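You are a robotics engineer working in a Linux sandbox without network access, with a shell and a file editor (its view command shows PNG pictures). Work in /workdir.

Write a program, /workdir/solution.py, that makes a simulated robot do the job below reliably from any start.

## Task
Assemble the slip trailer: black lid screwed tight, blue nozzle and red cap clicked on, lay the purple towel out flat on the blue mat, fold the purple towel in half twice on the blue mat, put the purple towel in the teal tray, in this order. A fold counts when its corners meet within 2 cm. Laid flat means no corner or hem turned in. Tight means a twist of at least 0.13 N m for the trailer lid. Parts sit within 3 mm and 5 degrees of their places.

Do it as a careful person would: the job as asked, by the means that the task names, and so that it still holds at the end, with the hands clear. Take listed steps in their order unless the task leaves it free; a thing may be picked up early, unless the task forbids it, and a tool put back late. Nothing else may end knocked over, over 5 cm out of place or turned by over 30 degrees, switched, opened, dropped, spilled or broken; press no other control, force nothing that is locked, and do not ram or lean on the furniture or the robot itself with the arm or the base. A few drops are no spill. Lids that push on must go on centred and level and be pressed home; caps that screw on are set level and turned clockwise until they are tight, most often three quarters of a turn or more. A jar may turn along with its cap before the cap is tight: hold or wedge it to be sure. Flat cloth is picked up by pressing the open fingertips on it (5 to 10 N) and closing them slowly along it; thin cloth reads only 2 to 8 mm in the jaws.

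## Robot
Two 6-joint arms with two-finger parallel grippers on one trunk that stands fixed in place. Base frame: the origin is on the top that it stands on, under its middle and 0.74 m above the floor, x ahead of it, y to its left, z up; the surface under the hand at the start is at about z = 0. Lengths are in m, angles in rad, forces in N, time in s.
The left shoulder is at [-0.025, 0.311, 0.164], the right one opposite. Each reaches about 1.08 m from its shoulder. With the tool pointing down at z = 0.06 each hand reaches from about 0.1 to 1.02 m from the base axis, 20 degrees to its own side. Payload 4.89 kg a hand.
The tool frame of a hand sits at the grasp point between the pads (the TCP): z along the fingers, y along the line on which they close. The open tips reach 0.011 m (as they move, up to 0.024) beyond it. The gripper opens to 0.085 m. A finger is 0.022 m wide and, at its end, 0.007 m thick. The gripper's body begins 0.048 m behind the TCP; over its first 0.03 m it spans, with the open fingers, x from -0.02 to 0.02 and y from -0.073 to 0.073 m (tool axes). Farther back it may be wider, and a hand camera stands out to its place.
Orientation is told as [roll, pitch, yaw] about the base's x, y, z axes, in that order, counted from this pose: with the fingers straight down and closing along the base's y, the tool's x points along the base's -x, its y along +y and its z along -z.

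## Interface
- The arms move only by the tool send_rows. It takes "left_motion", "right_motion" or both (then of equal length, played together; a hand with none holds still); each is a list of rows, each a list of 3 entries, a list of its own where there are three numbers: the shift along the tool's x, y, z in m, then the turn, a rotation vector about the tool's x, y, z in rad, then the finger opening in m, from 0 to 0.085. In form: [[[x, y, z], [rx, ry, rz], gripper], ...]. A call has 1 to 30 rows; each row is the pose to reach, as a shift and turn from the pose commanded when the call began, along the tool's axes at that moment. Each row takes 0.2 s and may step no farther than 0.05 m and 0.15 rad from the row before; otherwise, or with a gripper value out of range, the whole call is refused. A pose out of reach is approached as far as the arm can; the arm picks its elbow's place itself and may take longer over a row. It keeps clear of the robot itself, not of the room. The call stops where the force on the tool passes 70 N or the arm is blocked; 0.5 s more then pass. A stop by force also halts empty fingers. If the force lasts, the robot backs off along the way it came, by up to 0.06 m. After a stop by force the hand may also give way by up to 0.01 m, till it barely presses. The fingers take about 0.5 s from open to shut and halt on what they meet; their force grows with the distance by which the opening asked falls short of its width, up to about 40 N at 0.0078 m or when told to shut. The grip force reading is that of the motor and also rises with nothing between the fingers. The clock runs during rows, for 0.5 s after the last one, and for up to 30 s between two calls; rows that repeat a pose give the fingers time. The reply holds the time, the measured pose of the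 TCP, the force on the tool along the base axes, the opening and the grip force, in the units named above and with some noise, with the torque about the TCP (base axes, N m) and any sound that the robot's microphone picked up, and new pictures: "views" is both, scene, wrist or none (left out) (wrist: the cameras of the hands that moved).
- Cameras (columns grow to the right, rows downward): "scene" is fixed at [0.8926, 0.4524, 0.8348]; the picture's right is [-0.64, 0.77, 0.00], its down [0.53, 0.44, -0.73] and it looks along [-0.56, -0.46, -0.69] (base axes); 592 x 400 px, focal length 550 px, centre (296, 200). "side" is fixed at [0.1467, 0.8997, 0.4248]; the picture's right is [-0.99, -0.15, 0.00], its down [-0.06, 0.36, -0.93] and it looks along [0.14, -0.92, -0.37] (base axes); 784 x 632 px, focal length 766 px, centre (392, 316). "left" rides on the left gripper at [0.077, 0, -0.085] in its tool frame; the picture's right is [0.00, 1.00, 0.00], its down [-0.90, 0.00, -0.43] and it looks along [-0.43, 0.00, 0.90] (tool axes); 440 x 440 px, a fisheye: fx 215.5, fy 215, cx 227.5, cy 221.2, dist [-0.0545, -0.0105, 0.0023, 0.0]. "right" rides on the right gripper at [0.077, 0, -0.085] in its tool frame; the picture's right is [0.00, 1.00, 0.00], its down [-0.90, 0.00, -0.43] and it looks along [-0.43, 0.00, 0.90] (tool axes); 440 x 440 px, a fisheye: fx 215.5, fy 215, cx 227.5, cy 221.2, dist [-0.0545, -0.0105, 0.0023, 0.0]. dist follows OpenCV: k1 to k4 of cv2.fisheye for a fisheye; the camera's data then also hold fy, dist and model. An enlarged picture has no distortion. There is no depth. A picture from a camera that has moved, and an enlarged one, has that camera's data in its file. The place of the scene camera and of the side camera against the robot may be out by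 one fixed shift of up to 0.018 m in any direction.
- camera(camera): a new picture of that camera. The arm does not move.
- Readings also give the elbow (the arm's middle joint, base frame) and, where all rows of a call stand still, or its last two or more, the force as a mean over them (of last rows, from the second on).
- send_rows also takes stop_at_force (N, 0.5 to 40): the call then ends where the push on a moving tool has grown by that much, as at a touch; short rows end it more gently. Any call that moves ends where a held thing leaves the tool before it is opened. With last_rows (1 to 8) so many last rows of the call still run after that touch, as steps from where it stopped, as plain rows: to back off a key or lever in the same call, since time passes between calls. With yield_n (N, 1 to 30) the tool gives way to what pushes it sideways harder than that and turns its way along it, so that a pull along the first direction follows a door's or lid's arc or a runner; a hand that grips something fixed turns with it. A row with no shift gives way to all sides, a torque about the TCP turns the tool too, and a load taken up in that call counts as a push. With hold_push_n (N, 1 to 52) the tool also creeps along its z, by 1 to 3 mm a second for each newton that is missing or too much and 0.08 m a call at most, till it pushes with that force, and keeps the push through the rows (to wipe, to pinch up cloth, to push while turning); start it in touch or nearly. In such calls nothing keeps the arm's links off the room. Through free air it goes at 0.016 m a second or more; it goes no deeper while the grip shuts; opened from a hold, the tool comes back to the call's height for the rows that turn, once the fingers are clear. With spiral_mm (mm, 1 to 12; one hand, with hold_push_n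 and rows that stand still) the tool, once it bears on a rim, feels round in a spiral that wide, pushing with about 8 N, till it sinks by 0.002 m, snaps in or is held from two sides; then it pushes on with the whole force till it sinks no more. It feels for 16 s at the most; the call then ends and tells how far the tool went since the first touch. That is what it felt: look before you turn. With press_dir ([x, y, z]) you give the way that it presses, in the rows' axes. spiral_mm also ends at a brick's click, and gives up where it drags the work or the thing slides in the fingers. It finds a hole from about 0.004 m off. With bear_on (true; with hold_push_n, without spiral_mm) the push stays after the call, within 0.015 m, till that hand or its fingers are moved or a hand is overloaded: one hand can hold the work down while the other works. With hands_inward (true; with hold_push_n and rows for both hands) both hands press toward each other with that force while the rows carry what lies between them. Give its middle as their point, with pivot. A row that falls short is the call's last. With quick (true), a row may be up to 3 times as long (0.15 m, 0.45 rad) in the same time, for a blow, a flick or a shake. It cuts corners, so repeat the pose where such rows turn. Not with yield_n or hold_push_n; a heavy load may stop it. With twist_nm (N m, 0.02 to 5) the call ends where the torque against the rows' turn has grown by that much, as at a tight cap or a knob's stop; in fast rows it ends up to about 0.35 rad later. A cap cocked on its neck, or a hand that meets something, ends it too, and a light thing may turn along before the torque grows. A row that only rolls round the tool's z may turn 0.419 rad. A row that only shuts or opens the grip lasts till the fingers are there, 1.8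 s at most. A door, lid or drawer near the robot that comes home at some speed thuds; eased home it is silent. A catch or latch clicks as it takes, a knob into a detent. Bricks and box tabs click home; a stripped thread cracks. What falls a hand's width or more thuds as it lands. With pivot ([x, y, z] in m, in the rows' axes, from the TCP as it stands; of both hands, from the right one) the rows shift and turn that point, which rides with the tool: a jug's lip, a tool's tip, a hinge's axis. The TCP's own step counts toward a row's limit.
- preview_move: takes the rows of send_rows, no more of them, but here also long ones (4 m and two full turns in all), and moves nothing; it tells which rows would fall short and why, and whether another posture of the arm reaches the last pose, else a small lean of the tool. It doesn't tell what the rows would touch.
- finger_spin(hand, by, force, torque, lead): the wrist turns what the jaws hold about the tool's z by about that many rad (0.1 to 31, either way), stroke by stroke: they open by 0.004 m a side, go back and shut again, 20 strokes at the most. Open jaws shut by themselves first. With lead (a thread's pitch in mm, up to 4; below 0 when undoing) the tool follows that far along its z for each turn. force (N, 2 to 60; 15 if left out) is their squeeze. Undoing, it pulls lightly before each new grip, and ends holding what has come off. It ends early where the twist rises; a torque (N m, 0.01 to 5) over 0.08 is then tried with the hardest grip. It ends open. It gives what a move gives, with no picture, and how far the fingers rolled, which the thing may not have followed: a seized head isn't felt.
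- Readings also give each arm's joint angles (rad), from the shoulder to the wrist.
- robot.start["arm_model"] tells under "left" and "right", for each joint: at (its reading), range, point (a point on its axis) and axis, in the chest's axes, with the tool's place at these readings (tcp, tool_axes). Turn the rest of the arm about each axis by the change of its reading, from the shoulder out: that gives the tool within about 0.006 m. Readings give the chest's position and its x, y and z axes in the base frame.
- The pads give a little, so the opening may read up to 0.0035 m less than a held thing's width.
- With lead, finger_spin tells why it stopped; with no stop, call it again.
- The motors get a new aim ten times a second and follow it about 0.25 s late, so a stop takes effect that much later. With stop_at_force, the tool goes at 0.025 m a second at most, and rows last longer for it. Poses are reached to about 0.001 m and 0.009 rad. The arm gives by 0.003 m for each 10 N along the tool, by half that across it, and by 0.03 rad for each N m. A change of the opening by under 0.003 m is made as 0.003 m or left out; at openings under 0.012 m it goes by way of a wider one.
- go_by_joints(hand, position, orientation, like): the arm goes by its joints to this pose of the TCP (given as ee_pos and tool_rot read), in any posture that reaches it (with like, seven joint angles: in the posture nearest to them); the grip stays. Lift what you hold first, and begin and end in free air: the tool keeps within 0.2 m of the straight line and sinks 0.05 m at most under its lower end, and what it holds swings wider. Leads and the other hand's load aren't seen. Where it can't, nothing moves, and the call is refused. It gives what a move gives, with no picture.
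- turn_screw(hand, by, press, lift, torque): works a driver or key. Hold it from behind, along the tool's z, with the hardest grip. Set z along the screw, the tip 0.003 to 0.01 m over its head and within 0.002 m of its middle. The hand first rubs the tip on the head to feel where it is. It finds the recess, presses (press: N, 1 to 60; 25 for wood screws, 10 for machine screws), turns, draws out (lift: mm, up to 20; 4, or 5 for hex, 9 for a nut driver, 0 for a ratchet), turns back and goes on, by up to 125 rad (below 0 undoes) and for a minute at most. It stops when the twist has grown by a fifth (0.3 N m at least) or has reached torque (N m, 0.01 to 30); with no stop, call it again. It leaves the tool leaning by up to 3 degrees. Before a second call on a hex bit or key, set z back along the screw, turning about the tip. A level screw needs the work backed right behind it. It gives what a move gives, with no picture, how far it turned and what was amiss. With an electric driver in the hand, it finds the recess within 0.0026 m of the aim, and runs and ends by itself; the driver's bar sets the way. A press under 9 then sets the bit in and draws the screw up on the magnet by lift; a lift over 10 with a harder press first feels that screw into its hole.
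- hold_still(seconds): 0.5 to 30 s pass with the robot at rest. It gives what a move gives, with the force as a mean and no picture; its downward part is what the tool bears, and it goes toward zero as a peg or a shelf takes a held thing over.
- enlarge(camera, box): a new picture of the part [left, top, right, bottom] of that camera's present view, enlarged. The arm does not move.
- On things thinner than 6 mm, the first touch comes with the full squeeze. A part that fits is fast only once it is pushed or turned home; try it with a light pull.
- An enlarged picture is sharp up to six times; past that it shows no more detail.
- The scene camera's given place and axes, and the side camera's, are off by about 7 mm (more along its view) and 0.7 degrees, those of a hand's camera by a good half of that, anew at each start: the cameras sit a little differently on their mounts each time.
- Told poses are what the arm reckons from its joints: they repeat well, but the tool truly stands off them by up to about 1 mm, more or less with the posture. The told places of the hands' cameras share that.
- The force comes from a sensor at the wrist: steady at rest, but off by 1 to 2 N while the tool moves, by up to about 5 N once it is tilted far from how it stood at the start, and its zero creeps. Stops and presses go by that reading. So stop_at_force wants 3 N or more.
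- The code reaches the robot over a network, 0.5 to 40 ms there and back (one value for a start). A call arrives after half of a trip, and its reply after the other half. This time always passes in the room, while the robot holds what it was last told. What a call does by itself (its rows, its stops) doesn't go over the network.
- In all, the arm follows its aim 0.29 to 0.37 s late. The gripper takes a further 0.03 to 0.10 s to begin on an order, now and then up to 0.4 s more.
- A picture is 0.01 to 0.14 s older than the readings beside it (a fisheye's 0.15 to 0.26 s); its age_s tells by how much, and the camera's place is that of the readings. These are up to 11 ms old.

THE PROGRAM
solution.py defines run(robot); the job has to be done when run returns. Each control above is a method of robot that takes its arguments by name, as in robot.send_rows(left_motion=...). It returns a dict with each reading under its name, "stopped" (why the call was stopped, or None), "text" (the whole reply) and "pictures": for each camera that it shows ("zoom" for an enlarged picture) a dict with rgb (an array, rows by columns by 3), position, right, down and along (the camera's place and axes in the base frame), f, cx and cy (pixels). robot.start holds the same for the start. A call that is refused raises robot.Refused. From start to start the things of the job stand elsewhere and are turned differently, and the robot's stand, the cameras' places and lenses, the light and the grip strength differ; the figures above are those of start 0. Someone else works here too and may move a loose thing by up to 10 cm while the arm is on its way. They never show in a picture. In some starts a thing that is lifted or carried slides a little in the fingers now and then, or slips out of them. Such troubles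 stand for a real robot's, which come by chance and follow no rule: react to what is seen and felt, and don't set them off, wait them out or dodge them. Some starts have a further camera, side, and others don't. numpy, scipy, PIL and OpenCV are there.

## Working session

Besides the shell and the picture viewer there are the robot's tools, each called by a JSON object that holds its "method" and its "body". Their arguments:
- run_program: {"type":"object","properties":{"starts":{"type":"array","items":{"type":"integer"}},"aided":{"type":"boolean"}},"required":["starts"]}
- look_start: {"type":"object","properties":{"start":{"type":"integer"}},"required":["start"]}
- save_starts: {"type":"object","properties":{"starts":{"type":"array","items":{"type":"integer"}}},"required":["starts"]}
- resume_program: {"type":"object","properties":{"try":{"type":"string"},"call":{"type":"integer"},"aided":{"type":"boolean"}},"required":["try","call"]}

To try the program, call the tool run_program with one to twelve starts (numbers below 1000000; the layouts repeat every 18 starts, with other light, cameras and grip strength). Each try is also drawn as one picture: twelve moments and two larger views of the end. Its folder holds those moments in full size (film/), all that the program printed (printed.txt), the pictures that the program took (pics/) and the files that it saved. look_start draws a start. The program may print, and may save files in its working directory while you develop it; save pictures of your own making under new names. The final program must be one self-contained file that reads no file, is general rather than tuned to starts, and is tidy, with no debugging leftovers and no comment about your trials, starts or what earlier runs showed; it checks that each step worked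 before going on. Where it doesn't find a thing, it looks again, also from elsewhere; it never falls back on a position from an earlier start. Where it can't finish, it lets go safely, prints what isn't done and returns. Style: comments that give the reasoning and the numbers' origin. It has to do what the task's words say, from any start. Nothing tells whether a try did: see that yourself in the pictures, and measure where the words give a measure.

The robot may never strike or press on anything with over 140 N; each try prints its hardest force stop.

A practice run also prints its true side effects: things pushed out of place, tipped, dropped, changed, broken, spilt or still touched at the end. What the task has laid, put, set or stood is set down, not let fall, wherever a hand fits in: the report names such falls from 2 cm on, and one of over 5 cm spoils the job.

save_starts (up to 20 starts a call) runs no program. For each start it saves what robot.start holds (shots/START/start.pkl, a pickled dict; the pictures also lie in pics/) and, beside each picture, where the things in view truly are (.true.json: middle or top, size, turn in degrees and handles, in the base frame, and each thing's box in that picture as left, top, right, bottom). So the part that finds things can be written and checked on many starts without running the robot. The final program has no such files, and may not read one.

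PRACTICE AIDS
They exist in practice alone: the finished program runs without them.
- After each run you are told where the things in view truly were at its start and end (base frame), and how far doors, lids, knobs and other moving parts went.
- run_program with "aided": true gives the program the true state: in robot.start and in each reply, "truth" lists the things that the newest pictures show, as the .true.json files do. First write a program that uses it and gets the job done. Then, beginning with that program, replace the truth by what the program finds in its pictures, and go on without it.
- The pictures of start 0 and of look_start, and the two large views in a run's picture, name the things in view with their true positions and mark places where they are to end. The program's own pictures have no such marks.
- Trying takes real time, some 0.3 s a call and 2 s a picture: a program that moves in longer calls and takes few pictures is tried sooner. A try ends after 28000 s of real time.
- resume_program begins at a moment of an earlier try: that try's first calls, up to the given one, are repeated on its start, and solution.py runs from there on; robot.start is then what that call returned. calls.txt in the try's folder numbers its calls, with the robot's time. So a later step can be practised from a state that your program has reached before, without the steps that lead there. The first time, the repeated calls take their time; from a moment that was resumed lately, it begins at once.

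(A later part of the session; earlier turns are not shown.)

{"method": "run_program", "body": {"starts": [0,1,2,3,4,7,9,10,11,12,13,15], "aided": true}}

```text
start 0: the program ran to its end; ended at 319 s after 172 calls; force stops 0; side effects: none; picture: runs/059_start0/film.png
truly, at the start (base frame, m): slip trailer bottle middle [0.543, -0.162, 0.042], turned 14.0 degrees; trailer lid middle [0.409, -0.198, 0.013], turned -108.0 degrees; trailer nozzle middle [0.233, -0.135, 0.007], turned -75.0 degrees; nozzle cap middle [0.278, -0.233, 0.008], turned 59.0 degrees; purple towel middle [0.3, 0.172, 0.021], its own corners [[0.219, 0.154, 0.003], [0.323, 0.248, 0.004], [0.432, 0.155, 0.003], [0.239, 0.075, 0.003]], 29% lying open; blue mat top [0.42, 0.125, 0.0], turned -90.0 degrees; teal tray top [0.489, -0.382, 0.004], turned -85.0 degrees; teal tray middle [0.489, -0.382, 0.02], turned 5.0 degrees
truly, at the end (base frame, m): slip trailer bottle middle [0.543, -0.162, 0.042], turned 14.0 degrees; trailer lid middle [0.409, -0.198, 0.013], turned -108.0 degrees; trailer nozzle middle [0.233, -0.135, 0.007], turned -75.0 degrees; nozzle cap middle [0.278, -0.233, 0.008], turned 59.0 degrees; purple towel middle [0.453, -0.375, 0.02], its own corners [[0.573, -0.397, 0.017], [0.578, -0.431, 0.009], [0.568, -0.418, 0.007], [0.477, -0.298, 0.007]], 28% lying open; blue mat top [0.42, 0.125, 0.0], turned -90.0 degrees; teal tray top [0.489, -0.382, 0.004], turned -85.0 degrees; round sponge middle [0.87, -0.46, 0.134]; clay pat middle [0.86, -0.35, 0.134], turned -81.0 degrees; clay pat middle [0.86, -0.275, 0.134], turned -79.0 degrees; teal tray middle [0.489, -0.382, 0.02], turned 5.0 degrees; clay pat middle [0.86, -0.2, 0.134], turned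 -79.0 degrees; folded orange t-shirt middle [0.351, 0.55, 0.031], turned -89.0 degrees; tile press die tray middle [0.97, -0.662, 0.141], slid to 0.0 (shut 0.0, open 0.115); folded orange t-shirt middle [0.35, 0.542, 0.01], turned -91.0 degrees; clay scale middle [1.05, -0.31, 0.129], turned 180.0 degrees
truly, parts that move: clay scale tare button slides from 0 (shut) to 2 (open) mm: -0 at the start, -0 to -0 on the way, -0 at the end; tile press die tray slides from 0 (shut) to 115 (open) mm: 0 at the start, 0 to 0 on the way, 0 at the end
VARIANT {'kroll': 1.0}
FLAT 84 diag 486 466 0.98 0.011
F1 106 [-8. 34.  2.] [-9. -3.  4.]
F2 132 B[-9,32,0] C[6,33,9] D[-24,34,18] xy 41.6 top 0.037
TRAY 163 B[128,79,0] C[142,88,2] D[108,86,10] xy 167.0 top 0.065

start 1: the program ran to its end; ended at 313 s after 173 calls; force stops 0; side effects: none; picture: runs/059_start1/film.png
truly, at the start (base frame, m): slip trailer bottle middle [0.511, -0.189, 0.042], turned -31.0 degrees; trailer lid middle [0.213, -0.176, 0.013], turned -91.0 degrees; trailer nozzle middle [0.337, -0.222, 0.007], turned -31.0 degrees; nozzle cap middle [0.248, -0.225, 0.008], turned 94.0 degrees; purple towel middle [0.25, 0.172, 0.021], its own corners [[0.169, 0.154, 0.003], [0.273, 0.248, 0.004], [0.382, 0.155, 0.003], [0.189, 0.075, 0.003]], 29% lying open; blue mat top [0.37, 0.125, 0.0], turned -90.0 degrees; teal tray top [0.42, -0.414, 0.004], turned -75.0 degrees; teal tray middle [0.42, -0.414, 0.02], turned 15.0 degrees; round sponge middle [0.82, -0.46, 0.134]
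truly, at the end (base frame, m): slip trailer bottle middle [0.511, -0.189, 0.042], turned -31.0 degrees; trailer lid middle [0.213, -0.176, 0.013], turned -91.0 degrees; trailer nozzle middle [0.337, -0.222, 0.007], turned -31.0 degrees; nozzle cap middle [0.248, -0.225, 0.008], turned 94.0 degrees; purple towel middle [0.395, -0.426, 0.016], its own corners [[0.502, -0.441, 0.028], [0.511, -0.461, 0.018], [0.509, -0.456, 0.011], [0.498, -0.461, 0.007]], 27% lying open; blue mat top [0.37, 0.125, 0.0], turned -90.0 degrees; teal tray top [0.42, -0.414, 0.004], turned -75.0 degrees; round sponge middle [0.82, -0.46, 0.134]; clay pat middle [0.81, -0.35, 0.134], turned -81.0 degrees; teal tray middle [0.42, -0.414, 0.02], turned 15.0 degrees; clay pat middle [0.81, -0.275, 0.134], turned -79.0 degrees; folded orange t-shirt middle [0.301, 0.55, 0.031], turned -89.0 degrees; tile press die tray middle [0.92, -0.662, 0.141], slid to 0.0 (shut 0.0, open 0.115); clay pat middle [0.81, -0.2, 0.134], turned -79.0 degrees; folded orange t-shirt middle [0.3, 0.542, 0.01], turned -91.0 degrees; orange t-shirt middle [0.605, 0.575, 0.036], its own corners (two of the hem, then the upper outer ends) [[0.535, 0.573, 0.006], [0.596, 0.574, 0.006], [0.635, 0.479, 0.005], [0.548, 0.656, 0.009]], the middle of its top edge [0.69, 0.577, 0.007], 19% lying open
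truly, parts that move: clay scale tare button slides from 0 (shut) to 2 (open) mm: -0 at the start, -0 to -0 on the way, -0 at the end; tile press die tray slides from 0 (shut) to 115 (open) mm: 0 at the start, 0 to 0 on the way, 0 at the end
VARIANT {'kroll': 1.0}
FLAT 85 diag 486 468 0.98 0.011
F1 107 [ 4. 11.  7.] [4. 7. 4.]
F2 133 B[4,12,6] C[7,13,18] D[-11,3,26] xy 20.6 top 0.038
TRAY 164 B[-2,12,4] C[3,13,11] D[-18,9,21] xy 21.9 top 0.037

start 2: the program ran to its end; ended at 306 s after 171 calls; force stops 0; side effects: none; picture: runs/059_start2/film.png
truly, at the start (base frame, m): slip trailer bottle middle [0.579, -0.176, 0.042], turned -90.0 degrees; trailer lid middle [0.358, -0.207, 0.013], turned -66.0 degrees; trailer nozzle middle [0.222, -0.265, 0.007], turned 170.0 degrees; nozzle cap middle [0.487, -0.168, 0.008], turned 136.0 degrees; purple towel middle [0.3, 0.172, 0.021], its own corners [[0.219, 0.154, 0.003], [0.323, 0.248, 0.004], [0.432, 0.155, 0.003], [0.239, 0.074, 0.003]], 29% lying open; blue mat top [0.42, 0.125, 0.0], turned -90.0 degrees; teal tray top [0.451, -0.405, 0.004], turned -76.0 degrees; teal tray middle [0.451, -0.405, 0.02], turned 14.0 degrees
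truly, at the end (base frame, m): slip trailer bottle middle [0.579, -0.176, 0.042], turned -90.0 degrees; trailer lid middle [0.358, -0.207, 0.013], turned -66.0 degrees; trailer nozzle middle [0.222, -0.265, 0.007], turned 170.0 degrees; nozzle cap middle [0.487, -0.168, 0.008], turned 136.0 degrees; purple towel middle [0.419, -0.407, 0.017], its own corners [[0.528, -0.426, 0.02], [0.535, -0.454, 0.007], [0.532, -0.439, 0.007], [0.51, -0.443, 0.007]], 28% lying open; blue mat top [0.42, 0.125, 0.0], turned -90.0 degrees; teal tray top [0.451, -0.405, 0.004], turned -76.0 degrees; round sponge middle [0.87, -0.46, 0.134]; clay pat middle [0.86, -0.35, 0.134], turned -81.0 degrees; teal tray middle [0.451, -0.405, 0.02], turned 14.0 degrees; clay pat middle [0.86, -0.275, 0.134], turned -79.0 degrees; folded orange t-shirt middle [0.351, 0.55, 0.031], turned -89.0 degrees; folded orange t-shirt middle [0.35, 0.542, 0.01], turned -91.0 degrees; clay pat middle [0.86, -0.2, 0.134], turned -79.0 degrees; tile press die tray middle [0.97, -0.662, 0.141], slid to 0.0 (shut 0.0, open 0.115); orange t-shirt middle [0.655, 0.575, 0.036], its own corners (two of the hem, then the upper outer ends) [[0.585, 0.573, 0.006], [0.647, 0.574, 0.006], [0.685, 0.479, 0.005], [0.598, 0.655, 0.009]], the middle of its top edge [0.74, 0.577, 0.007], 19% lying open
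truly, parts that move: clay scale tare button slides from 0 (shut) to 2 (open) mm: -0 at the start, -0 to -0 on the way, -0 at the end; tile press die tray slides from 0 (shut) to 115 (open) mm: 0 at the start, 0 to 0 on the way, 0 at the end
VARIANT {'kroll': 0.8}
FLAT 84 diag 484 460 0.97 0.015
F1 105 [-5. 28.  1.] [-5.  2. 15.]
F2 131 B[-6,28,0] C[10,27,0] D[-16,25,18] xy 29.7 top 0.035
TRAY 162 B[1,22,0] C[17,22,0] D[-12,22,13] xy 28.9 top 0.041

start 3: the program ran to its end; ended at 320 s after 173 calls; force stops 0; side effects: none; picture: runs/059_start3/film.png
truly, at the start (base frame, m): slip trailer bottle middle [0.501, -0.186, 0.042], turned -41.0 degrees; trailer lid middle [0.402, -0.205, 0.013], turned 78.0 degrees; trailer nozzle middle [0.348, -0.168, 0.007], turned 51.0 degrees; nozzle cap middle [0.301, -0.201, 0.008], turned -13.0 degrees; purple towel middle [0.3, 0.172, 0.021], its own corners [[0.219, 0.154, 0.003], [0.323, 0.248, 0.004], [0.432, 0.155, 0.003], [0.239, 0.074, 0.003]], 29% lying open; blue mat top [0.42, 0.125, 0.0], turned -90.0 degrees; teal tray top [0.417, -0.397, 0.004], turned -77.0 degrees; teal tray middle [0.417, -0.397, 0.02], turned 13.0 degrees; clay pat middle [0.86, -0.2, 0.134], turned -79.0 degrees; clay pat middle [0.86, -0.275, 0.134], turned -79.0 degrees
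truly, at the end (base frame, m): slip trailer bottle middle [0.501, -0.186, 0.042], turned -41.0 degrees; trailer lid middle [0.402, -0.205, 0.013], turned 78.0 degrees; trailer nozzle middle [0.348, -0.168, 0.007], turned 51.0 degrees; nozzle cap middle [0.301, -0.201, 0.008], turned -13.0 degrees; purple towel middle [0.39, -0.401, 0.016], its own corners [[0.503, -0.426, 0.023], [0.508, -0.441, 0.01], [0.499, -0.419, 0.01], [0.492, -0.423, 0.007]], 28% lying open; blue mat top [0.42, 0.125, 0.0], turned -90.0 degrees; teal tray top [0.417, -0.397, 0.004], turned -77.0 degrees; round sponge middle [0.87, -0.46, 0.134]; clay pat middle [0.86, -0.35, 0.134], turned -81.0 degrees; teal tray middle [0.417, -0.397, 0.02], turned 13.0 degrees; clay pat middle [0.86, -0.275, 0.134], turned -79.0 degrees; folded orange t-shirt middle [0.351, 0.55, 0.031], turned -89.0 degrees; folded orange t-shirt middle [0.35, 0.542, 0.01], turned -91.0 degrees; clay pat middle [0.86, -0.2, 0.134], turned -79.0 degrees; tile press die tray middle [0.97, -0.662, 0.141], slid to 0.0 (shut 0.0, open 0.115); orange t-shirt middle [0.655, 0.575, 0.036], its own corners (two of the hem, then the upper outer ends) [[0.585, 0.573, 0.006], [0.647, 0.574, 0.006], [0.685, 0.479, 0.005], [0.598, 0.655, 0.009]], the middle of its top edge [0.74, 0.577, 0.007], 19% lying open
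truly, parts that move: clay scale tare button slides from 0 (shut) to 2 (open) mm: -0 at the start, -0 to -0 on the way, -0 at the end; tile press die tray slides from 0 (shut) to 115 (open) mm: 0 at the start, 0 to 0 on the way, 0 at the end
VARIANT {'kroll': 1.0}
FLAT 85 diag 486 464 0.99 0.014
F1 107 [2. 9. 7.] [ 4.  0. 17.]
F2 133 B[1,10,5] C[26,8,1] D[13,5,21] xy 27.2 top 0.03
TRAY 164 B[-2,8,3] C[21,12,3] D[5,10,16] xy 24.1 top 0.034

start 4: the program ran to its end; ended at 317 s after 171 calls; force stops 0; side effects: none; picture: runs/059_start4/film.png
truly, at the start (base frame, m): slip trailer bottle middle [0.427, -0.225, 0.042], turned -122.0 degrees; trailer lid middle [0.155, -0.22, 0.013], turned -87.0 degrees; trailer nozzle middle [0.309, -0.23, 0.007], turned -28.0 degrees; nozzle cap middle [0.501, -0.227, 0.008], turned 64.0 degrees; purple towel middle [0.25, 0.122, 0.021], its own corners [[0.169, 0.104, 0.003], [0.273, 0.198, 0.004], [0.382, 0.105, 0.003], [0.189, 0.025, 0.003]], 29% lying open; blue mat top [0.37, 0.075, 0.0], turned -90.0 degrees; teal tray top [0.361, -0.447, 0.004], turned -101.0 degrees; teal tray middle [0.361, -0.447, 0.02], turned -11.0 degrees; clay pat middle [0.81, -0.25, 0.134], turned -79.0 degrees; clay pat middle [0.81, -0.325, 0.134], turned -79.0 degrees; clay pat middle [0.81, -0.4, 0.134], turned -81.0 degrees
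truly, at the end (base frame, m): slip trailer bottle middle [0.427, -0.225, 0.042], turned -122.0 degrees; trailer lid middle [0.155, -0.22, 0.013], turned -87.0 degrees; trailer nozzle middle [0.309, -0.23, 0.007], turned -28.0 degrees; nozzle cap middle [0.501, -0.227, 0.008], turned 64.0 degrees; purple towel middle [0.336, -0.445, 0.016], its own corners [[0.428, -0.504, 0.029], [0.427, -0.524, 0.018], [0.426, -0.517, 0.012], [0.422, -0.514, 0.007]], 28% lying open; blue mat top [0.37, 0.075, 0.0], turned -90.0 degrees; teal tray top [0.361, -0.447, 0.004], turned -101.0 degrees; teal tray middle [0.361, -0.447, 0.02], turned -11.0 degrees; round sponge middle [0.82, -0.51, 0.134]; clay pat middle [0.81, -0.4, 0.134], turned -81.0 degrees; folded orange t-shirt middle [0.301, 0.5, 0.031], turned -89.0 degrees; folded orange t-shirt middle [0.3, 0.492, 0.01], turned -91.0 degrees; clay pat middle [0.81, -0.325, 0.134], turned -79.0 degrees; orange t-shirt middle [0.605, 0.525, 0.036], its own corners (two of the hem, then the upper outer ends) [[0.535, 0.523, 0.006], [0.596, 0.524, 0.006], [0.635, 0.429, 0.005], [0.548, 0.606, 0.009]], the middle of its top edge [0.69, 0.527, 0.007], 19% lying open; shirt basket middle [0.6, 0.52, 0.03], turned -90.0 degrees; tile press die tray middle [0.92, -0.712, 0.141], slid to 0.0 (shut 0.0, open 0.115)
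truly, parts that move: clay scale tare button slides from 0 (shut) to 2 (open) mm: -0 at the start, -0 to -0 on the way, -0 at the end; tile press die tray slides from 0 (shut) to 115 (open) mm: 0 at the start, 0 to 0 on the way, 0 at the end
VARIANT {'kroll': 0.8}
FLAT 84 diag 484 465 0.98 0.011
F1 105 [6. 8. 6.] [7. 5. 4.]
F2 131 B[5,9,6] C[11,6,17] D[-7,-1,28] xy 19.3 top 0.041
TRAY 162 B[2,4,5] C[9,7,11] D[-11,4,22] xy 20.0 top 0.035

start 7: the program ran to its end; ended at 321 s after 172 calls; force stops 0; side effects: none; picture: runs/059_start7/film.png
truly, at the start (base frame, m): slip trailer bottle middle [0.562, -0.212, 0.042], turned -61.0 degrees; trailer lid middle [0.438, -0.245, 0.013], turned -55.0 degrees; trailer nozzle middle [0.335, -0.245, 0.007], turned -90.0 degrees; nozzle cap middle [0.179, -0.233, 0.008], turned -171.0 degrees; purple towel middle [0.3, 0.122, 0.021], its own corners [[0.219, 0.104, 0.003], [0.323, 0.198, 0.004], [0.432, 0.105, 0.003], [0.239, 0.024, 0.003]], 29% lying open; blue mat top [0.42, 0.075, 0.0], turned -90.0 degrees; teal tray top [0.364, -0.431, 0.004], turned -101.0 degrees; teal tray middle [0.364, -0.431, 0.02], turned -11.0 degrees
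truly, at the end (base frame, m): slip trailer bottle middle [0.562, -0.212, 0.042], turned -61.0 degrees; trailer lid middle [0.438, -0.245, 0.013], turned -55.0 degrees; trailer nozzle middle [0.335, -0.245, 0.007], turned -90.0 degrees; nozzle cap middle [0.179, -0.233, 0.008], turned -171.0 degrees; purple towel middle [0.334, -0.427, 0.015], its own corners [[0.422, -0.49, 0.028], [0.418, -0.508, 0.02], [0.422, -0.502, 0.012], [0.42, -0.498, 0.007]], 28% lying open; blue mat top [0.42, 0.075, 0.0], turned -90.0 degrees; teal tray top [0.364, -0.431, 0.004], turned -101.0 degrees; teal tray middle [0.364, -0.431, 0.02], turned -11.0 degrees; folded orange t-shirt middle [0.351, 0.5, 0.031], turned -89.0 degrees; folded orange t-shirt middle [0.35, 0.492, 0.01], turned -91.0 degrees; round sponge middle [0.87, -0.51, 0.134]; clay pat middle [0.86, -0.4, 0.134], turned -81.0 degrees; clay pat middle [0.86, -0.325, 0.134], turned -79.0 degrees; orange t-shirt middle [0.655, 0.525, 0.036], its own corners (two of the hem, then the upper outer ends) [[0.585, 0.523, 0.006], [0.647, 0.524, 0.006], [0.685, 0.429, 0.005], [0.598, 0.605, 0.009]], the middle of its top edge [0.74, 0.527, 0.007], 19% lying open; shirt basket middle [0.65, 0.52, 0.03], turned -90.0 degrees
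truly, parts that move: clay scale tare button slides from 0 (shut) to 2 (open) mm: -0 at the start, -0 to -0 on the way, -0 at the end
VARIANT {'kroll': 1.2}
FLAT 84 diag 486 465 1.0 0.011
F1 106 [8. 2. 7.] [8. 3. 5.]
F2 132 B[7,2,7] C[13,-2,16] D[-5,-4,25] xy 18.1 top 0.032
TRAY 163 B[4,3,5] C[10,0,13] D[-8,0,21] xy 18.4 top 0.033

start 9: the program ran to its end; ended at 334 s after 172 calls; force stops 0; side effects: none; picture: runs/059_start9/film.png
truly, at the start (base frame, m): slip trailer bottle middle [0.577, -0.177, 0.042], turned -120.0 degrees; trailer lid middle [0.484, -0.202, 0.013], turned 88.0 degrees; trailer nozzle middle [0.269, -0.23, 0.007], turned -109.0 degrees; nozzle cap middle [0.358, -0.189, 0.008], turned 177.0 degrees; purple towel middle [0.3, 0.172, 0.021], its own corners [[0.219, 0.154, 0.003], [0.323, 0.248, 0.004], [0.432, 0.155, 0.003], [0.239, 0.074, 0.003]], 29% lying open; blue mat top [0.42, 0.125, 0.0], turned -90.0 degrees; teal tray top [0.41, -0.389, 0.004], turned -88.0 degrees; teal tray middle [0.41, -0.389, 0.02], turned 2.0 degrees; clay pat middle [0.86, -0.2, 0.134], turned -79.0 degrees; round sponge middle [0.87, -0.46, 0.134]; clay pat middle [0.86, -0.275, 0.134], turned -79.0 degrees
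truly, at the end (base frame, m): slip trailer bottle middle [0.577, -0.177, 0.042], turned -120.0 degrees; trailer lid middle [0.484, -0.202, 0.013], turned 88.0 degrees; trailer nozzle middle [0.269, -0.23, 0.007], turned -109.0 degrees; nozzle cap middle [0.358, -0.189, 0.008], turned 177.0 degrees; purple towel middle [0.382, -0.387, 0.016], its own corners [[0.485, -0.426, 0.029], [0.486, -0.451, 0.018], [0.484, -0.439, 0.011], [0.478, -0.439, 0.007]], 28% lying open; blue mat top [0.42, 0.125, 0.0], turned -90.0 degrees; teal tray top [0.41, -0.389, 0.004], turned -88.0 degrees; teal tray middle [0.41, -0.389, 0.02], turned 2.0 degrees; round sponge middle [0.87, -0.46, 0.134]; clay pat middle [0.86, -0.35, 0.134], turned -81.0 degrees; folded orange t-shirt middle [0.351, 0.55, 0.031], turned -89.0 degrees; folded orange t-shirt middle [0.35, 0.542, 0.01], turned -91.0 degrees; clay pat middle [0.86, -0.275, 0.134], turned -79.0 degrees; clay pat middle [0.86, -0.2, 0.134], turned -79.0 degrees; tile press die tray middle [0.97, -0.662, 0.141], slid to 0.0 (shut 0.0, open 0.115); orange t-shirt middle [0.655, 0.575, 0.036], its own corners (two of the hem, then the upper outer ends) [[0.585, 0.573, 0.006], [0.647, 0.574, 0.006], [0.685, 0.479, 0.005], [0.598, 0.655, 0.009]], the middle of its top edge [0.74, 0.577, 0.007], 19% lying open
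truly, parts that move: clay scale tare button slides from 0 (shut) to 2 (open) mm: -0 at the start, -0 to -0 on the way, -0 at the end; tile press die tray slides from 0 (shut) to 115 (open) mm: 0 at the start, 0 to 0 on the way, 0 at the end
VARIANT {'kroll': 1.2}
FLAT 84 diag 486 468 0.99 0.01
F1 106 [ 2. 14.  7.] [3. 2. 5.]
F2 132 B[0,14,4] C[15,13,16] D[-6,11,24] xy 21.1 top 0.036
TRAY 163 B[0,6,4] C[12,8,11] D[-13,7,22] xy 25.0 top 0.034

start 10: the program ran to its end; ended at 310 s after 172 calls; force stops 0; side effects: none; picture: runs/059_start10/film.png
truly, at the start (base frame, m): slip trailer bottle middle [0.557, -0.267, 0.042], turned -80.0 degrees; trailer lid middle [0.434, -0.293, 0.013], turned -106.0 degrees; trailer nozzle middle [0.37, -0.292, 0.007], turned -89.0 degrees; nozzle cap middle [0.268, -0.334, 0.008], turned -165.0 degrees; purple towel middle [0.25, 0.072, 0.021], its own corners [[0.169, 0.054, 0.003], [0.273, 0.148, 0.004], [0.382, 0.055, 0.003], [0.189, -0.025, 0.003]], 29% lying open; blue mat top [0.37, 0.025, 0.0], turned -90.0 degrees; teal tray top [0.316, -0.5, 0.004], turned -97.0 degrees; teal tray middle [0.316, -0.5, 0.02], turned -7.0 degrees; clay pat middle [0.81, -0.3, 0.134], turned -79.0 degrees
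truly, at the end (base frame, m): slip trailer bottle middle [0.557, -0.267, 0.042], turned -80.0 degrees; trailer lid middle [0.434, -0.293, 0.013], turned -106.0 degrees; trailer nozzle middle [0.37, -0.292, 0.007], turned -89.0 degrees; nozzle cap middle [0.268, -0.334, 0.008], turned -165.0 degrees; purple towel middle [0.289, -0.499, 0.015], its own corners [[0.383, -0.558, 0.025], [0.379, -0.576, 0.021], [0.377, -0.574, 0.013], [0.378, -0.566, 0.007]], 28% lying open; blue mat top [0.37, 0.025, 0.0], turned -90.0 degrees; teal tray top [0.316, -0.5, 0.004], turned -97.0 degrees; teal tray middle [0.316, -0.5, 0.02], turned -7.0 degrees; folded orange t-shirt middle [0.301, 0.45, 0.031], turned -89.0 degrees; round sponge middle [0.82, -0.56, 0.134]; folded orange t-shirt middle [0.3, 0.442, 0.01], turned -91.0 degrees; clay pat middle [0.81, -0.45, 0.134], turned -81.0 degrees; orange t-shirt middle [0.605, 0.475, 0.036], its own corners (two of the hem, then the upper outer ends) [[0.535, 0.473, 0.006], [0.596, 0.474, 0.006], [0.635, 0.379, 0.005], [0.548, 0.556, 0.009]], the middle of its top edge [0.69, 0.477, 0.007], 19% lying open; shirt basket middle [0.6, 0.47, 0.03], turned -90.0 degrees; clay pat middle [0.81, -0.375, 0.134], turned -79.0 degrees
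truly, parts that move: clay scale tare button slides from 0 (shut) to 2 (open) mm: -0 at the start, -0 to -0 on the way, -0 at the end
VARIANT {'kroll': 0.8}
FLAT 84 diag 483 466 0.97 0.01
F1 106 [11.  1.  8.] [10.  5.  4.]
F2 132 B[10,2,7] C[11,-2,18] D[-4,-5,23] xy 15.7 top 0.031
TRAY 163 B[8,0,6] C[10,2,14] D[-9,4,18] xy 18.4 top 0.033

start 11: the program ran to its end; ended at 323 s after 174 calls; force stops 0; side effects: none; picture: runs/059_start11/film.png
truly, at the start (base frame, m): slip trailer bottle middle [0.305, -0.176, 0.042], turned -87.0 degrees; trailer lid middle [0.515, -0.187, 0.013], turned -126.0 degrees; trailer nozzle middle [0.213, -0.283, 0.007], turned -98.0 degrees; nozzle cap middle [0.462, -0.167, 0.008], turned 176.0 degrees; purple towel middle [0.3, 0.172, 0.021], its own corners [[0.219, 0.154, 0.003], [0.323, 0.248, 0.004], [0.432, 0.155, 0.003], [0.239, 0.074, 0.003]], 29% lying open; blue mat top [0.42, 0.125, 0.0], turned -90.0 degrees; teal tray top [0.499, -0.397, 0.004], turned -87.0 degrees; teal tray middle [0.499, -0.397, 0.02], turned 3.0 degrees
truly, at the end (base frame, m): slip trailer bottle middle [0.305, -0.176, 0.042], turned -87.0 degrees; trailer lid middle [0.515, -0.187, 0.013], turned -126.0 degrees; trailer nozzle middle [0.213, -0.283, 0.007], turned -98.0 degrees; nozzle cap middle [0.462, -0.167, 0.008], turned 176.0 degrees; purple towel middle [0.476, -0.398, 0.016], its own corners [[0.584, -0.439, 0.025], [0.576, -0.458, 0.02], [0.573, -0.455, 0.014], [0.572, -0.452, 0.007]], 28% lying open; blue mat top [0.42, 0.125, 0.0], turned -90.0 degrees; teal tray top [0.499, -0.397, 0.004], turned -87.0 degrees; round sponge middle [0.87, -0.46, 0.134]; clay pat middle [0.86, -0.35, 0.134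], turned -81.0 degrees; teal tray middle [0.499, -0.397, 0.02], turned 3.0 degrees; clay pat middle [0.86, -0.275, 0.134], turned -79.0 degrees; folded orange t-shirt middle [0.351, 0.55, 0.031], turned -89.0 degrees; tile press die tray middle [0.97, -0.662, 0.141], slid to 0.0 (shut 0.0, open 0.115); clay pat middle [0.86, -0.2, 0.134], turned -79.0 degrees; folded orange t-shirt middle [0.35, 0.542, 0.01], turned -91.0 degrees; word stamp middle [0.84, -0.86, 0.149], turned -175.0 degrees
truly, parts that move: clay scale tare button slides from 0 (shut) to 2 (open) mm: -0 at the start, -0 to -0 on the way, -0 at the end; tile press die tray slides from 0 (shut) to 115 (open) mm: 0 at the start, 0 to 0 on the way, 0 at the end
VARIANT {'kroll': 1.2}
FLAT 86 diag 484 468 0.97 0.009
F1 108 [ 9. -6. 10.] [10. -6.  6.]
F2 134 B[9,-6,7] C[12,-5,15] D[-4,0,23] xy 16.8 top 0.04
TRAY 165 B[3,1,7] C[6,4,13] D[-12,13,18] xy 20.6 top 0.039

start 12: the program ran to its end; ended at 336 s after 192 calls; force stops 0; side effects: none; picture: runs/059_start12/film.png
truly, at the start (base frame, m): slip trailer bottle middle [0.412, -0.202, 0.042], turned -40.0 degrees; trailer lid middle [0.564, -0.235, 0.013], turned -45.0 degrees; trailer nozzle middle [0.271, -0.261, 0.007], turned 71.0 degrees; nozzle cap middle [0.481, -0.23, 0.008], turned -109.0 degrees; purple towel middle [0.25, 0.122, 0.021], its own corners [[0.169, 0.104, 0.003], [0.273, 0.198, 0.004], [0.382, 0.105, 0.003], [0.189, 0.024, 0.003]], 29% lying open; blue mat top [0.37, 0.075, 0.0], turned -90.0 degrees; teal tray top [0.459, -0.417, 0.004], turned -92.0 degrees; teal tray middle [0.459, -0.417, 0.02], turned -2.0 degrees; round sponge middle [0.82, -0.51, 0.134]; clay pat middle [0.81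, -0.25, 0.134], turned -79.0 degrees; clay pat middle [0.81, -0.4, 0.134], turned -81.0 degrees; clay pat middle [0.81, -0.325, 0.134], turned -79.0 degrees
truly, at the end (base frame, m): slip trailer bottle middle [0.412, -0.202, 0.042], turned -40.0 degrees; trailer lid middle [0.564, -0.235, 0.013], turned -45.0 degrees; trailer nozzle middle [0.271, -0.261, 0.007], turned 71.0 degrees; nozzle cap middle [0.481, -0.23, 0.008], turned -109.0 degrees; purple towel middle [0.432, -0.417, 0.017], its own corners [[0.53, -0.463, 0.027], [0.529, -0.49, 0.016], [0.531, -0.471, 0.011], [0.527, -0.474, 0.007]], 28% lying open; blue mat top [0.37, 0.075, 0.0], turned -90.0 degrees; teal tray top [0.459, -0.417, 0.004], turned -92.0 degrees; round sponge middle [0.82, -0.51, 0.134]; clay pat middle [0.81, -0.4, 0.134], turned -81.0 degrees; teal tray middle [0.459, -0.417, 0.02], turned -2.0 degrees; clay pat middle [0.81, -0.325, 0.134], turned -79.0 degrees; clay pat middle [0.81, -0.25, 0.134], turned -79.0 degrees; folded orange t-shirt middle [0.301, 0.5, 0.031], turned -89.0 degrees; tile press die tray middle [0.92, -0.712, 0.141], slid to 0.0 (shut 0.0, open 0.115); folded orange t-shirt middle [0.3, 0.492, 0.01], turned -91.0 degrees; orange t-shirt middle [0.605, 0.525, 0.036], its own corners (two of the hem, then the upper outer ends) [[0.535, 0.523, 0.006], [0.597, 0.524, 0.006], [0.635, 0.429, 0.005], [0.548, 0.605, 0.009]], the middle of its top edge [0.69, 0.527, 0.007], 19% lying open
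truly, parts that move: clay scale tare button slides from 0 (shut) to 2 (open) mm: -0 at the start, -0 to -0 on the way, -0 at the end; tile press die tray slides from 0 (shut) to 115 (open) mm: 0 at the start, 0 to 0 on the way, 0 at the end
VARIANT {'kroll': 1.2}
FLAT 104 diag 480 466 0.97 0.01
F1 126 [-2.  9.  9.] [ 1. -5.  6.]
F2 152 B[-3,9,5] C[16,8,16] D[-5,9,20] xy 21.0 top 0.036
TRAY 183 B[-3,4,4] C[16,2,9] D[-11,3,20] xy 27.0 top 0.037

start 13: the program ran to its end; ended at 321 s after 171 calls; force stops 0; side effects: none; picture: runs/059_start13/film.png
truly, at the start (base frame, m): slip trailer bottle middle [0.547, -0.265, 0.042], turned -45.0 degrees; trailer lid middle [0.442, -0.273, 0.013], turned -2.0 degrees; trailer nozzle middle [0.277, -0.293, 0.007], turned -9.0 degrees; nozzle cap middle [0.166, -0.289, 0.008], turned -148.0 degrees; purple towel middle [0.25, 0.072, 0.021], its own corners [[0.169, 0.054, 0.003], [0.273, 0.148, 0.004], [0.382, 0.055, 0.003], [0.189, -0.025, 0.003]], 29% lying open; blue mat top [0.37, 0.025, 0.0], turned -90.0 degrees; teal tray top [0.312, -0.505, 0.004], turned -89.0 degrees; clay pat middle [0.81, -0.3, 0.134], turned -79.0 degrees; clay pat middle [0.81, -0.375, 0.134], turned -79.0 degrees; clay pat middle [0.81, -0.45, 0.134], turned -81.0 degrees; clay scale tare button middle [0.945, -0.324, 0.139], slid to -0.0 (shut 0.0, open 0.002); round sponge middle [0.82, -0.56, 0.134]; clay scale middle [1.0, -0.41, 0.129], turned 180.0 degrees
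truly, at the end (base frame, m): slip trailer bottle middle [0.547, -0.265, 0.042], turned -45.0 degrees; trailer lid middle [0.442, -0.273, 0.013], turned -2.0 degrees; trailer nozzle middle [0.277, -0.293, 0.007], turned -9.0 degrees; nozzle cap middle [0.166, -0.289, 0.008], turned -148.0 degrees; purple towel middle [0.295, -0.508, 0.015], its own corners [[0.392, -0.547, 0.027], [0.397, -0.573, 0.019], [0.397, -0.564, 0.012], [0.391, -0.563, 0.007]], 28% lying open; blue mat top [0.37, 0.025, 0.0], turned -90.0 degrees; teal tray top [0.312, -0.505, 0.004], turned -89.0 degrees; teal tray middle [0.312, -0.505, 0.02], turned 1.0 degrees; round sponge middle [0.82, -0.56, 0.134]; folded orange t-shirt middle [0.301, 0.45, 0.031], turned -89.0 degrees; clay pat middle [0.81, -0.45, 0.134], turned -81.0 degrees; folded orange t-shirt middle [0.3, 0.442, 0.01], turned -91.0 degrees; clay pat middle [0.81, -0.375, 0.134], turned -79.0 degrees; orange t-shirt middle [0.605, 0.475, 0.036], its own corners (two of the hem, then the upper outer ends) [[0.535, 0.473, 0.006], [0.596, 0.474, 0.006], [0.635, 0.379, 0.005], [0.548, 0.556, 0.009]], the middle of its top edge [0.69, 0.477, 0.007], 19% lying open; shirt basket middle [0.6, 0.47, 0.03], turned -90.0 degrees; clay pat middle [0.81, -0.3, 0.134], turned -79.0 degrees
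truly, parts that move: clay scale tare button slides from 0 (shut) to 2 (open) mm: -0 at the start, -0 to -0 on the way, -0 at the end
VARIANT {'kroll': 0.8}
FLAT 84 diag 487 467 0.98 0.011
F1 105 [ 3. 14.  8.] [3. 8. 4.]
F2 131 B[1,15,6] C[8,10,16] D[-13,0,18] xy 23.3 top 0.041
TRAY 162 B[1,6,5] C[10,6,12] D[-16,1,20] xy 26.5 top 0.037

start 15: the program ran to its end; ended at 329 s after 191 calls; force stops 0; side effects: none; picture: runs/059_start15/film.png
truly, at the start (base frame, m): slip trailer bottle middle [0.119, -0.085, 0.042], turned -110.0 degrees; trailer lid middle [0.21, -0.16, 0.013], turned -161.0 degrees; trailer nozzle middle [0.499, -0.137, 0.007], turned -173.0 degrees; nozzle cap middle [0.309, -0.167, 0.008], turned 119.0 degrees; purple towel middle [0.25, 0.222, 0.021], its own corners [[0.169, 0.204, 0.003], [0.273, 0.298, 0.004], [0.382, 0.205, 0.003], [0.189, 0.125, 0.003]], 29% lying open; blue mat top [0.37, 0.175, 0.0], turned -90.0 degrees; teal tray top [0.315, -0.351, 0.004], turned -80.0 degrees; round sponge middle [0.82, -0.41, 0.134]; clay pat middle [0.81, -0.15, 0.134], turned -79.0 degrees; teal tray middle [0.315, -0.351, 0.02], turned 10.0 degrees; clay pat middle [0.81, -0.3, 0.134], turned -81.0 degrees; clay pat middle [0.81, -0.225, 0.134], turned -79.0 degrees; tile press die tray middle [0.92, -0.612, 0.141], slid to 0.0 (shut 0.0, open 0.115); word stamp middle [0.79, -0.81, 0.149], turned -175.0 degrees
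truly, at the end (base frame, m): slip trailer bottle middle [0.119, -0.085, 0.042], turned -110.0 degrees; trailer lid middle [0.21, -0.16, 0.013], turned -161.0 degrees; trailer nozzle middle [0.499, -0.137, 0.007], turned -173.0 degrees; nozzle cap middle [0.309, -0.167, 0.008], turned 119.0 degrees; purple towel middle [0.294, -0.357, 0.016], its own corners [[0.398, -0.388, 0.024], [0.4, -0.408, 0.017], [0.394, -0.405, 0.012], [0.4, -0.393, 0.007]], 28% lying open; blue mat top [0.37, 0.175, 0.0], turned -90.0 degrees; teal tray top [0.315, -0.351, 0.004], turned -80.0 degrees; teal tray middle [0.315, -0.351, 0.02], turned 10.0 degrees; round sponge middle [0.82, -0.41, 0.134]; clay pat middle [0.81, -0.3, 0.134], turned -81.0 degrees; folded orange t-shirt middle [0.301, 0.6, 0.031], turned -89.0 degrees; folded orange t-shirt middle [0.3, 0.592, 0.01], turned -91.0 degrees; clay pat middle [0.81, -0.225, 0.134], turned -79.0 degrees; orange t-shirt middle [0.605, 0.625, 0.036], its own corners (two of the hem, then the upper outer ends) [[0.535, 0.623, 0.006], [0.596, 0.624, 0.006], [0.635, 0.529, 0.005], [0.548, 0.706, 0.009]], the middle of its top edge [0.69, 0.627, 0.007], 19% lying open; shirt basket middle [0.6, 0.62, 0.03], turned -90.0 degrees; clay pat middle [0.81, -0.15, 0.134], turned -79.0 degrees
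truly, parts that move: tile press die tray slides from 0 (shut) to 115 (open) mm: 0 at the start, 0 to 0 on the way, 0 at the end; clay scale tare button slides from 0 (shut) to 2 (open) mm: -0 at the start, -0 to -0 on the way, -0 at the end
VARIANT {'kroll': 1.0}
FLAT 103 diag 480 465 0.98 0.011
F1 125 [ 9. -3.  8.] [10. -1.  6.]
F2 151 B[8,-2,7] C[13,-3,14] D[-5,-2,23] xy 18.0 top 0.029
TRAY 182 B[11,-8,5] C[15,-2,10] D[-5,-1,17] xy 20.1 top 0.039
```

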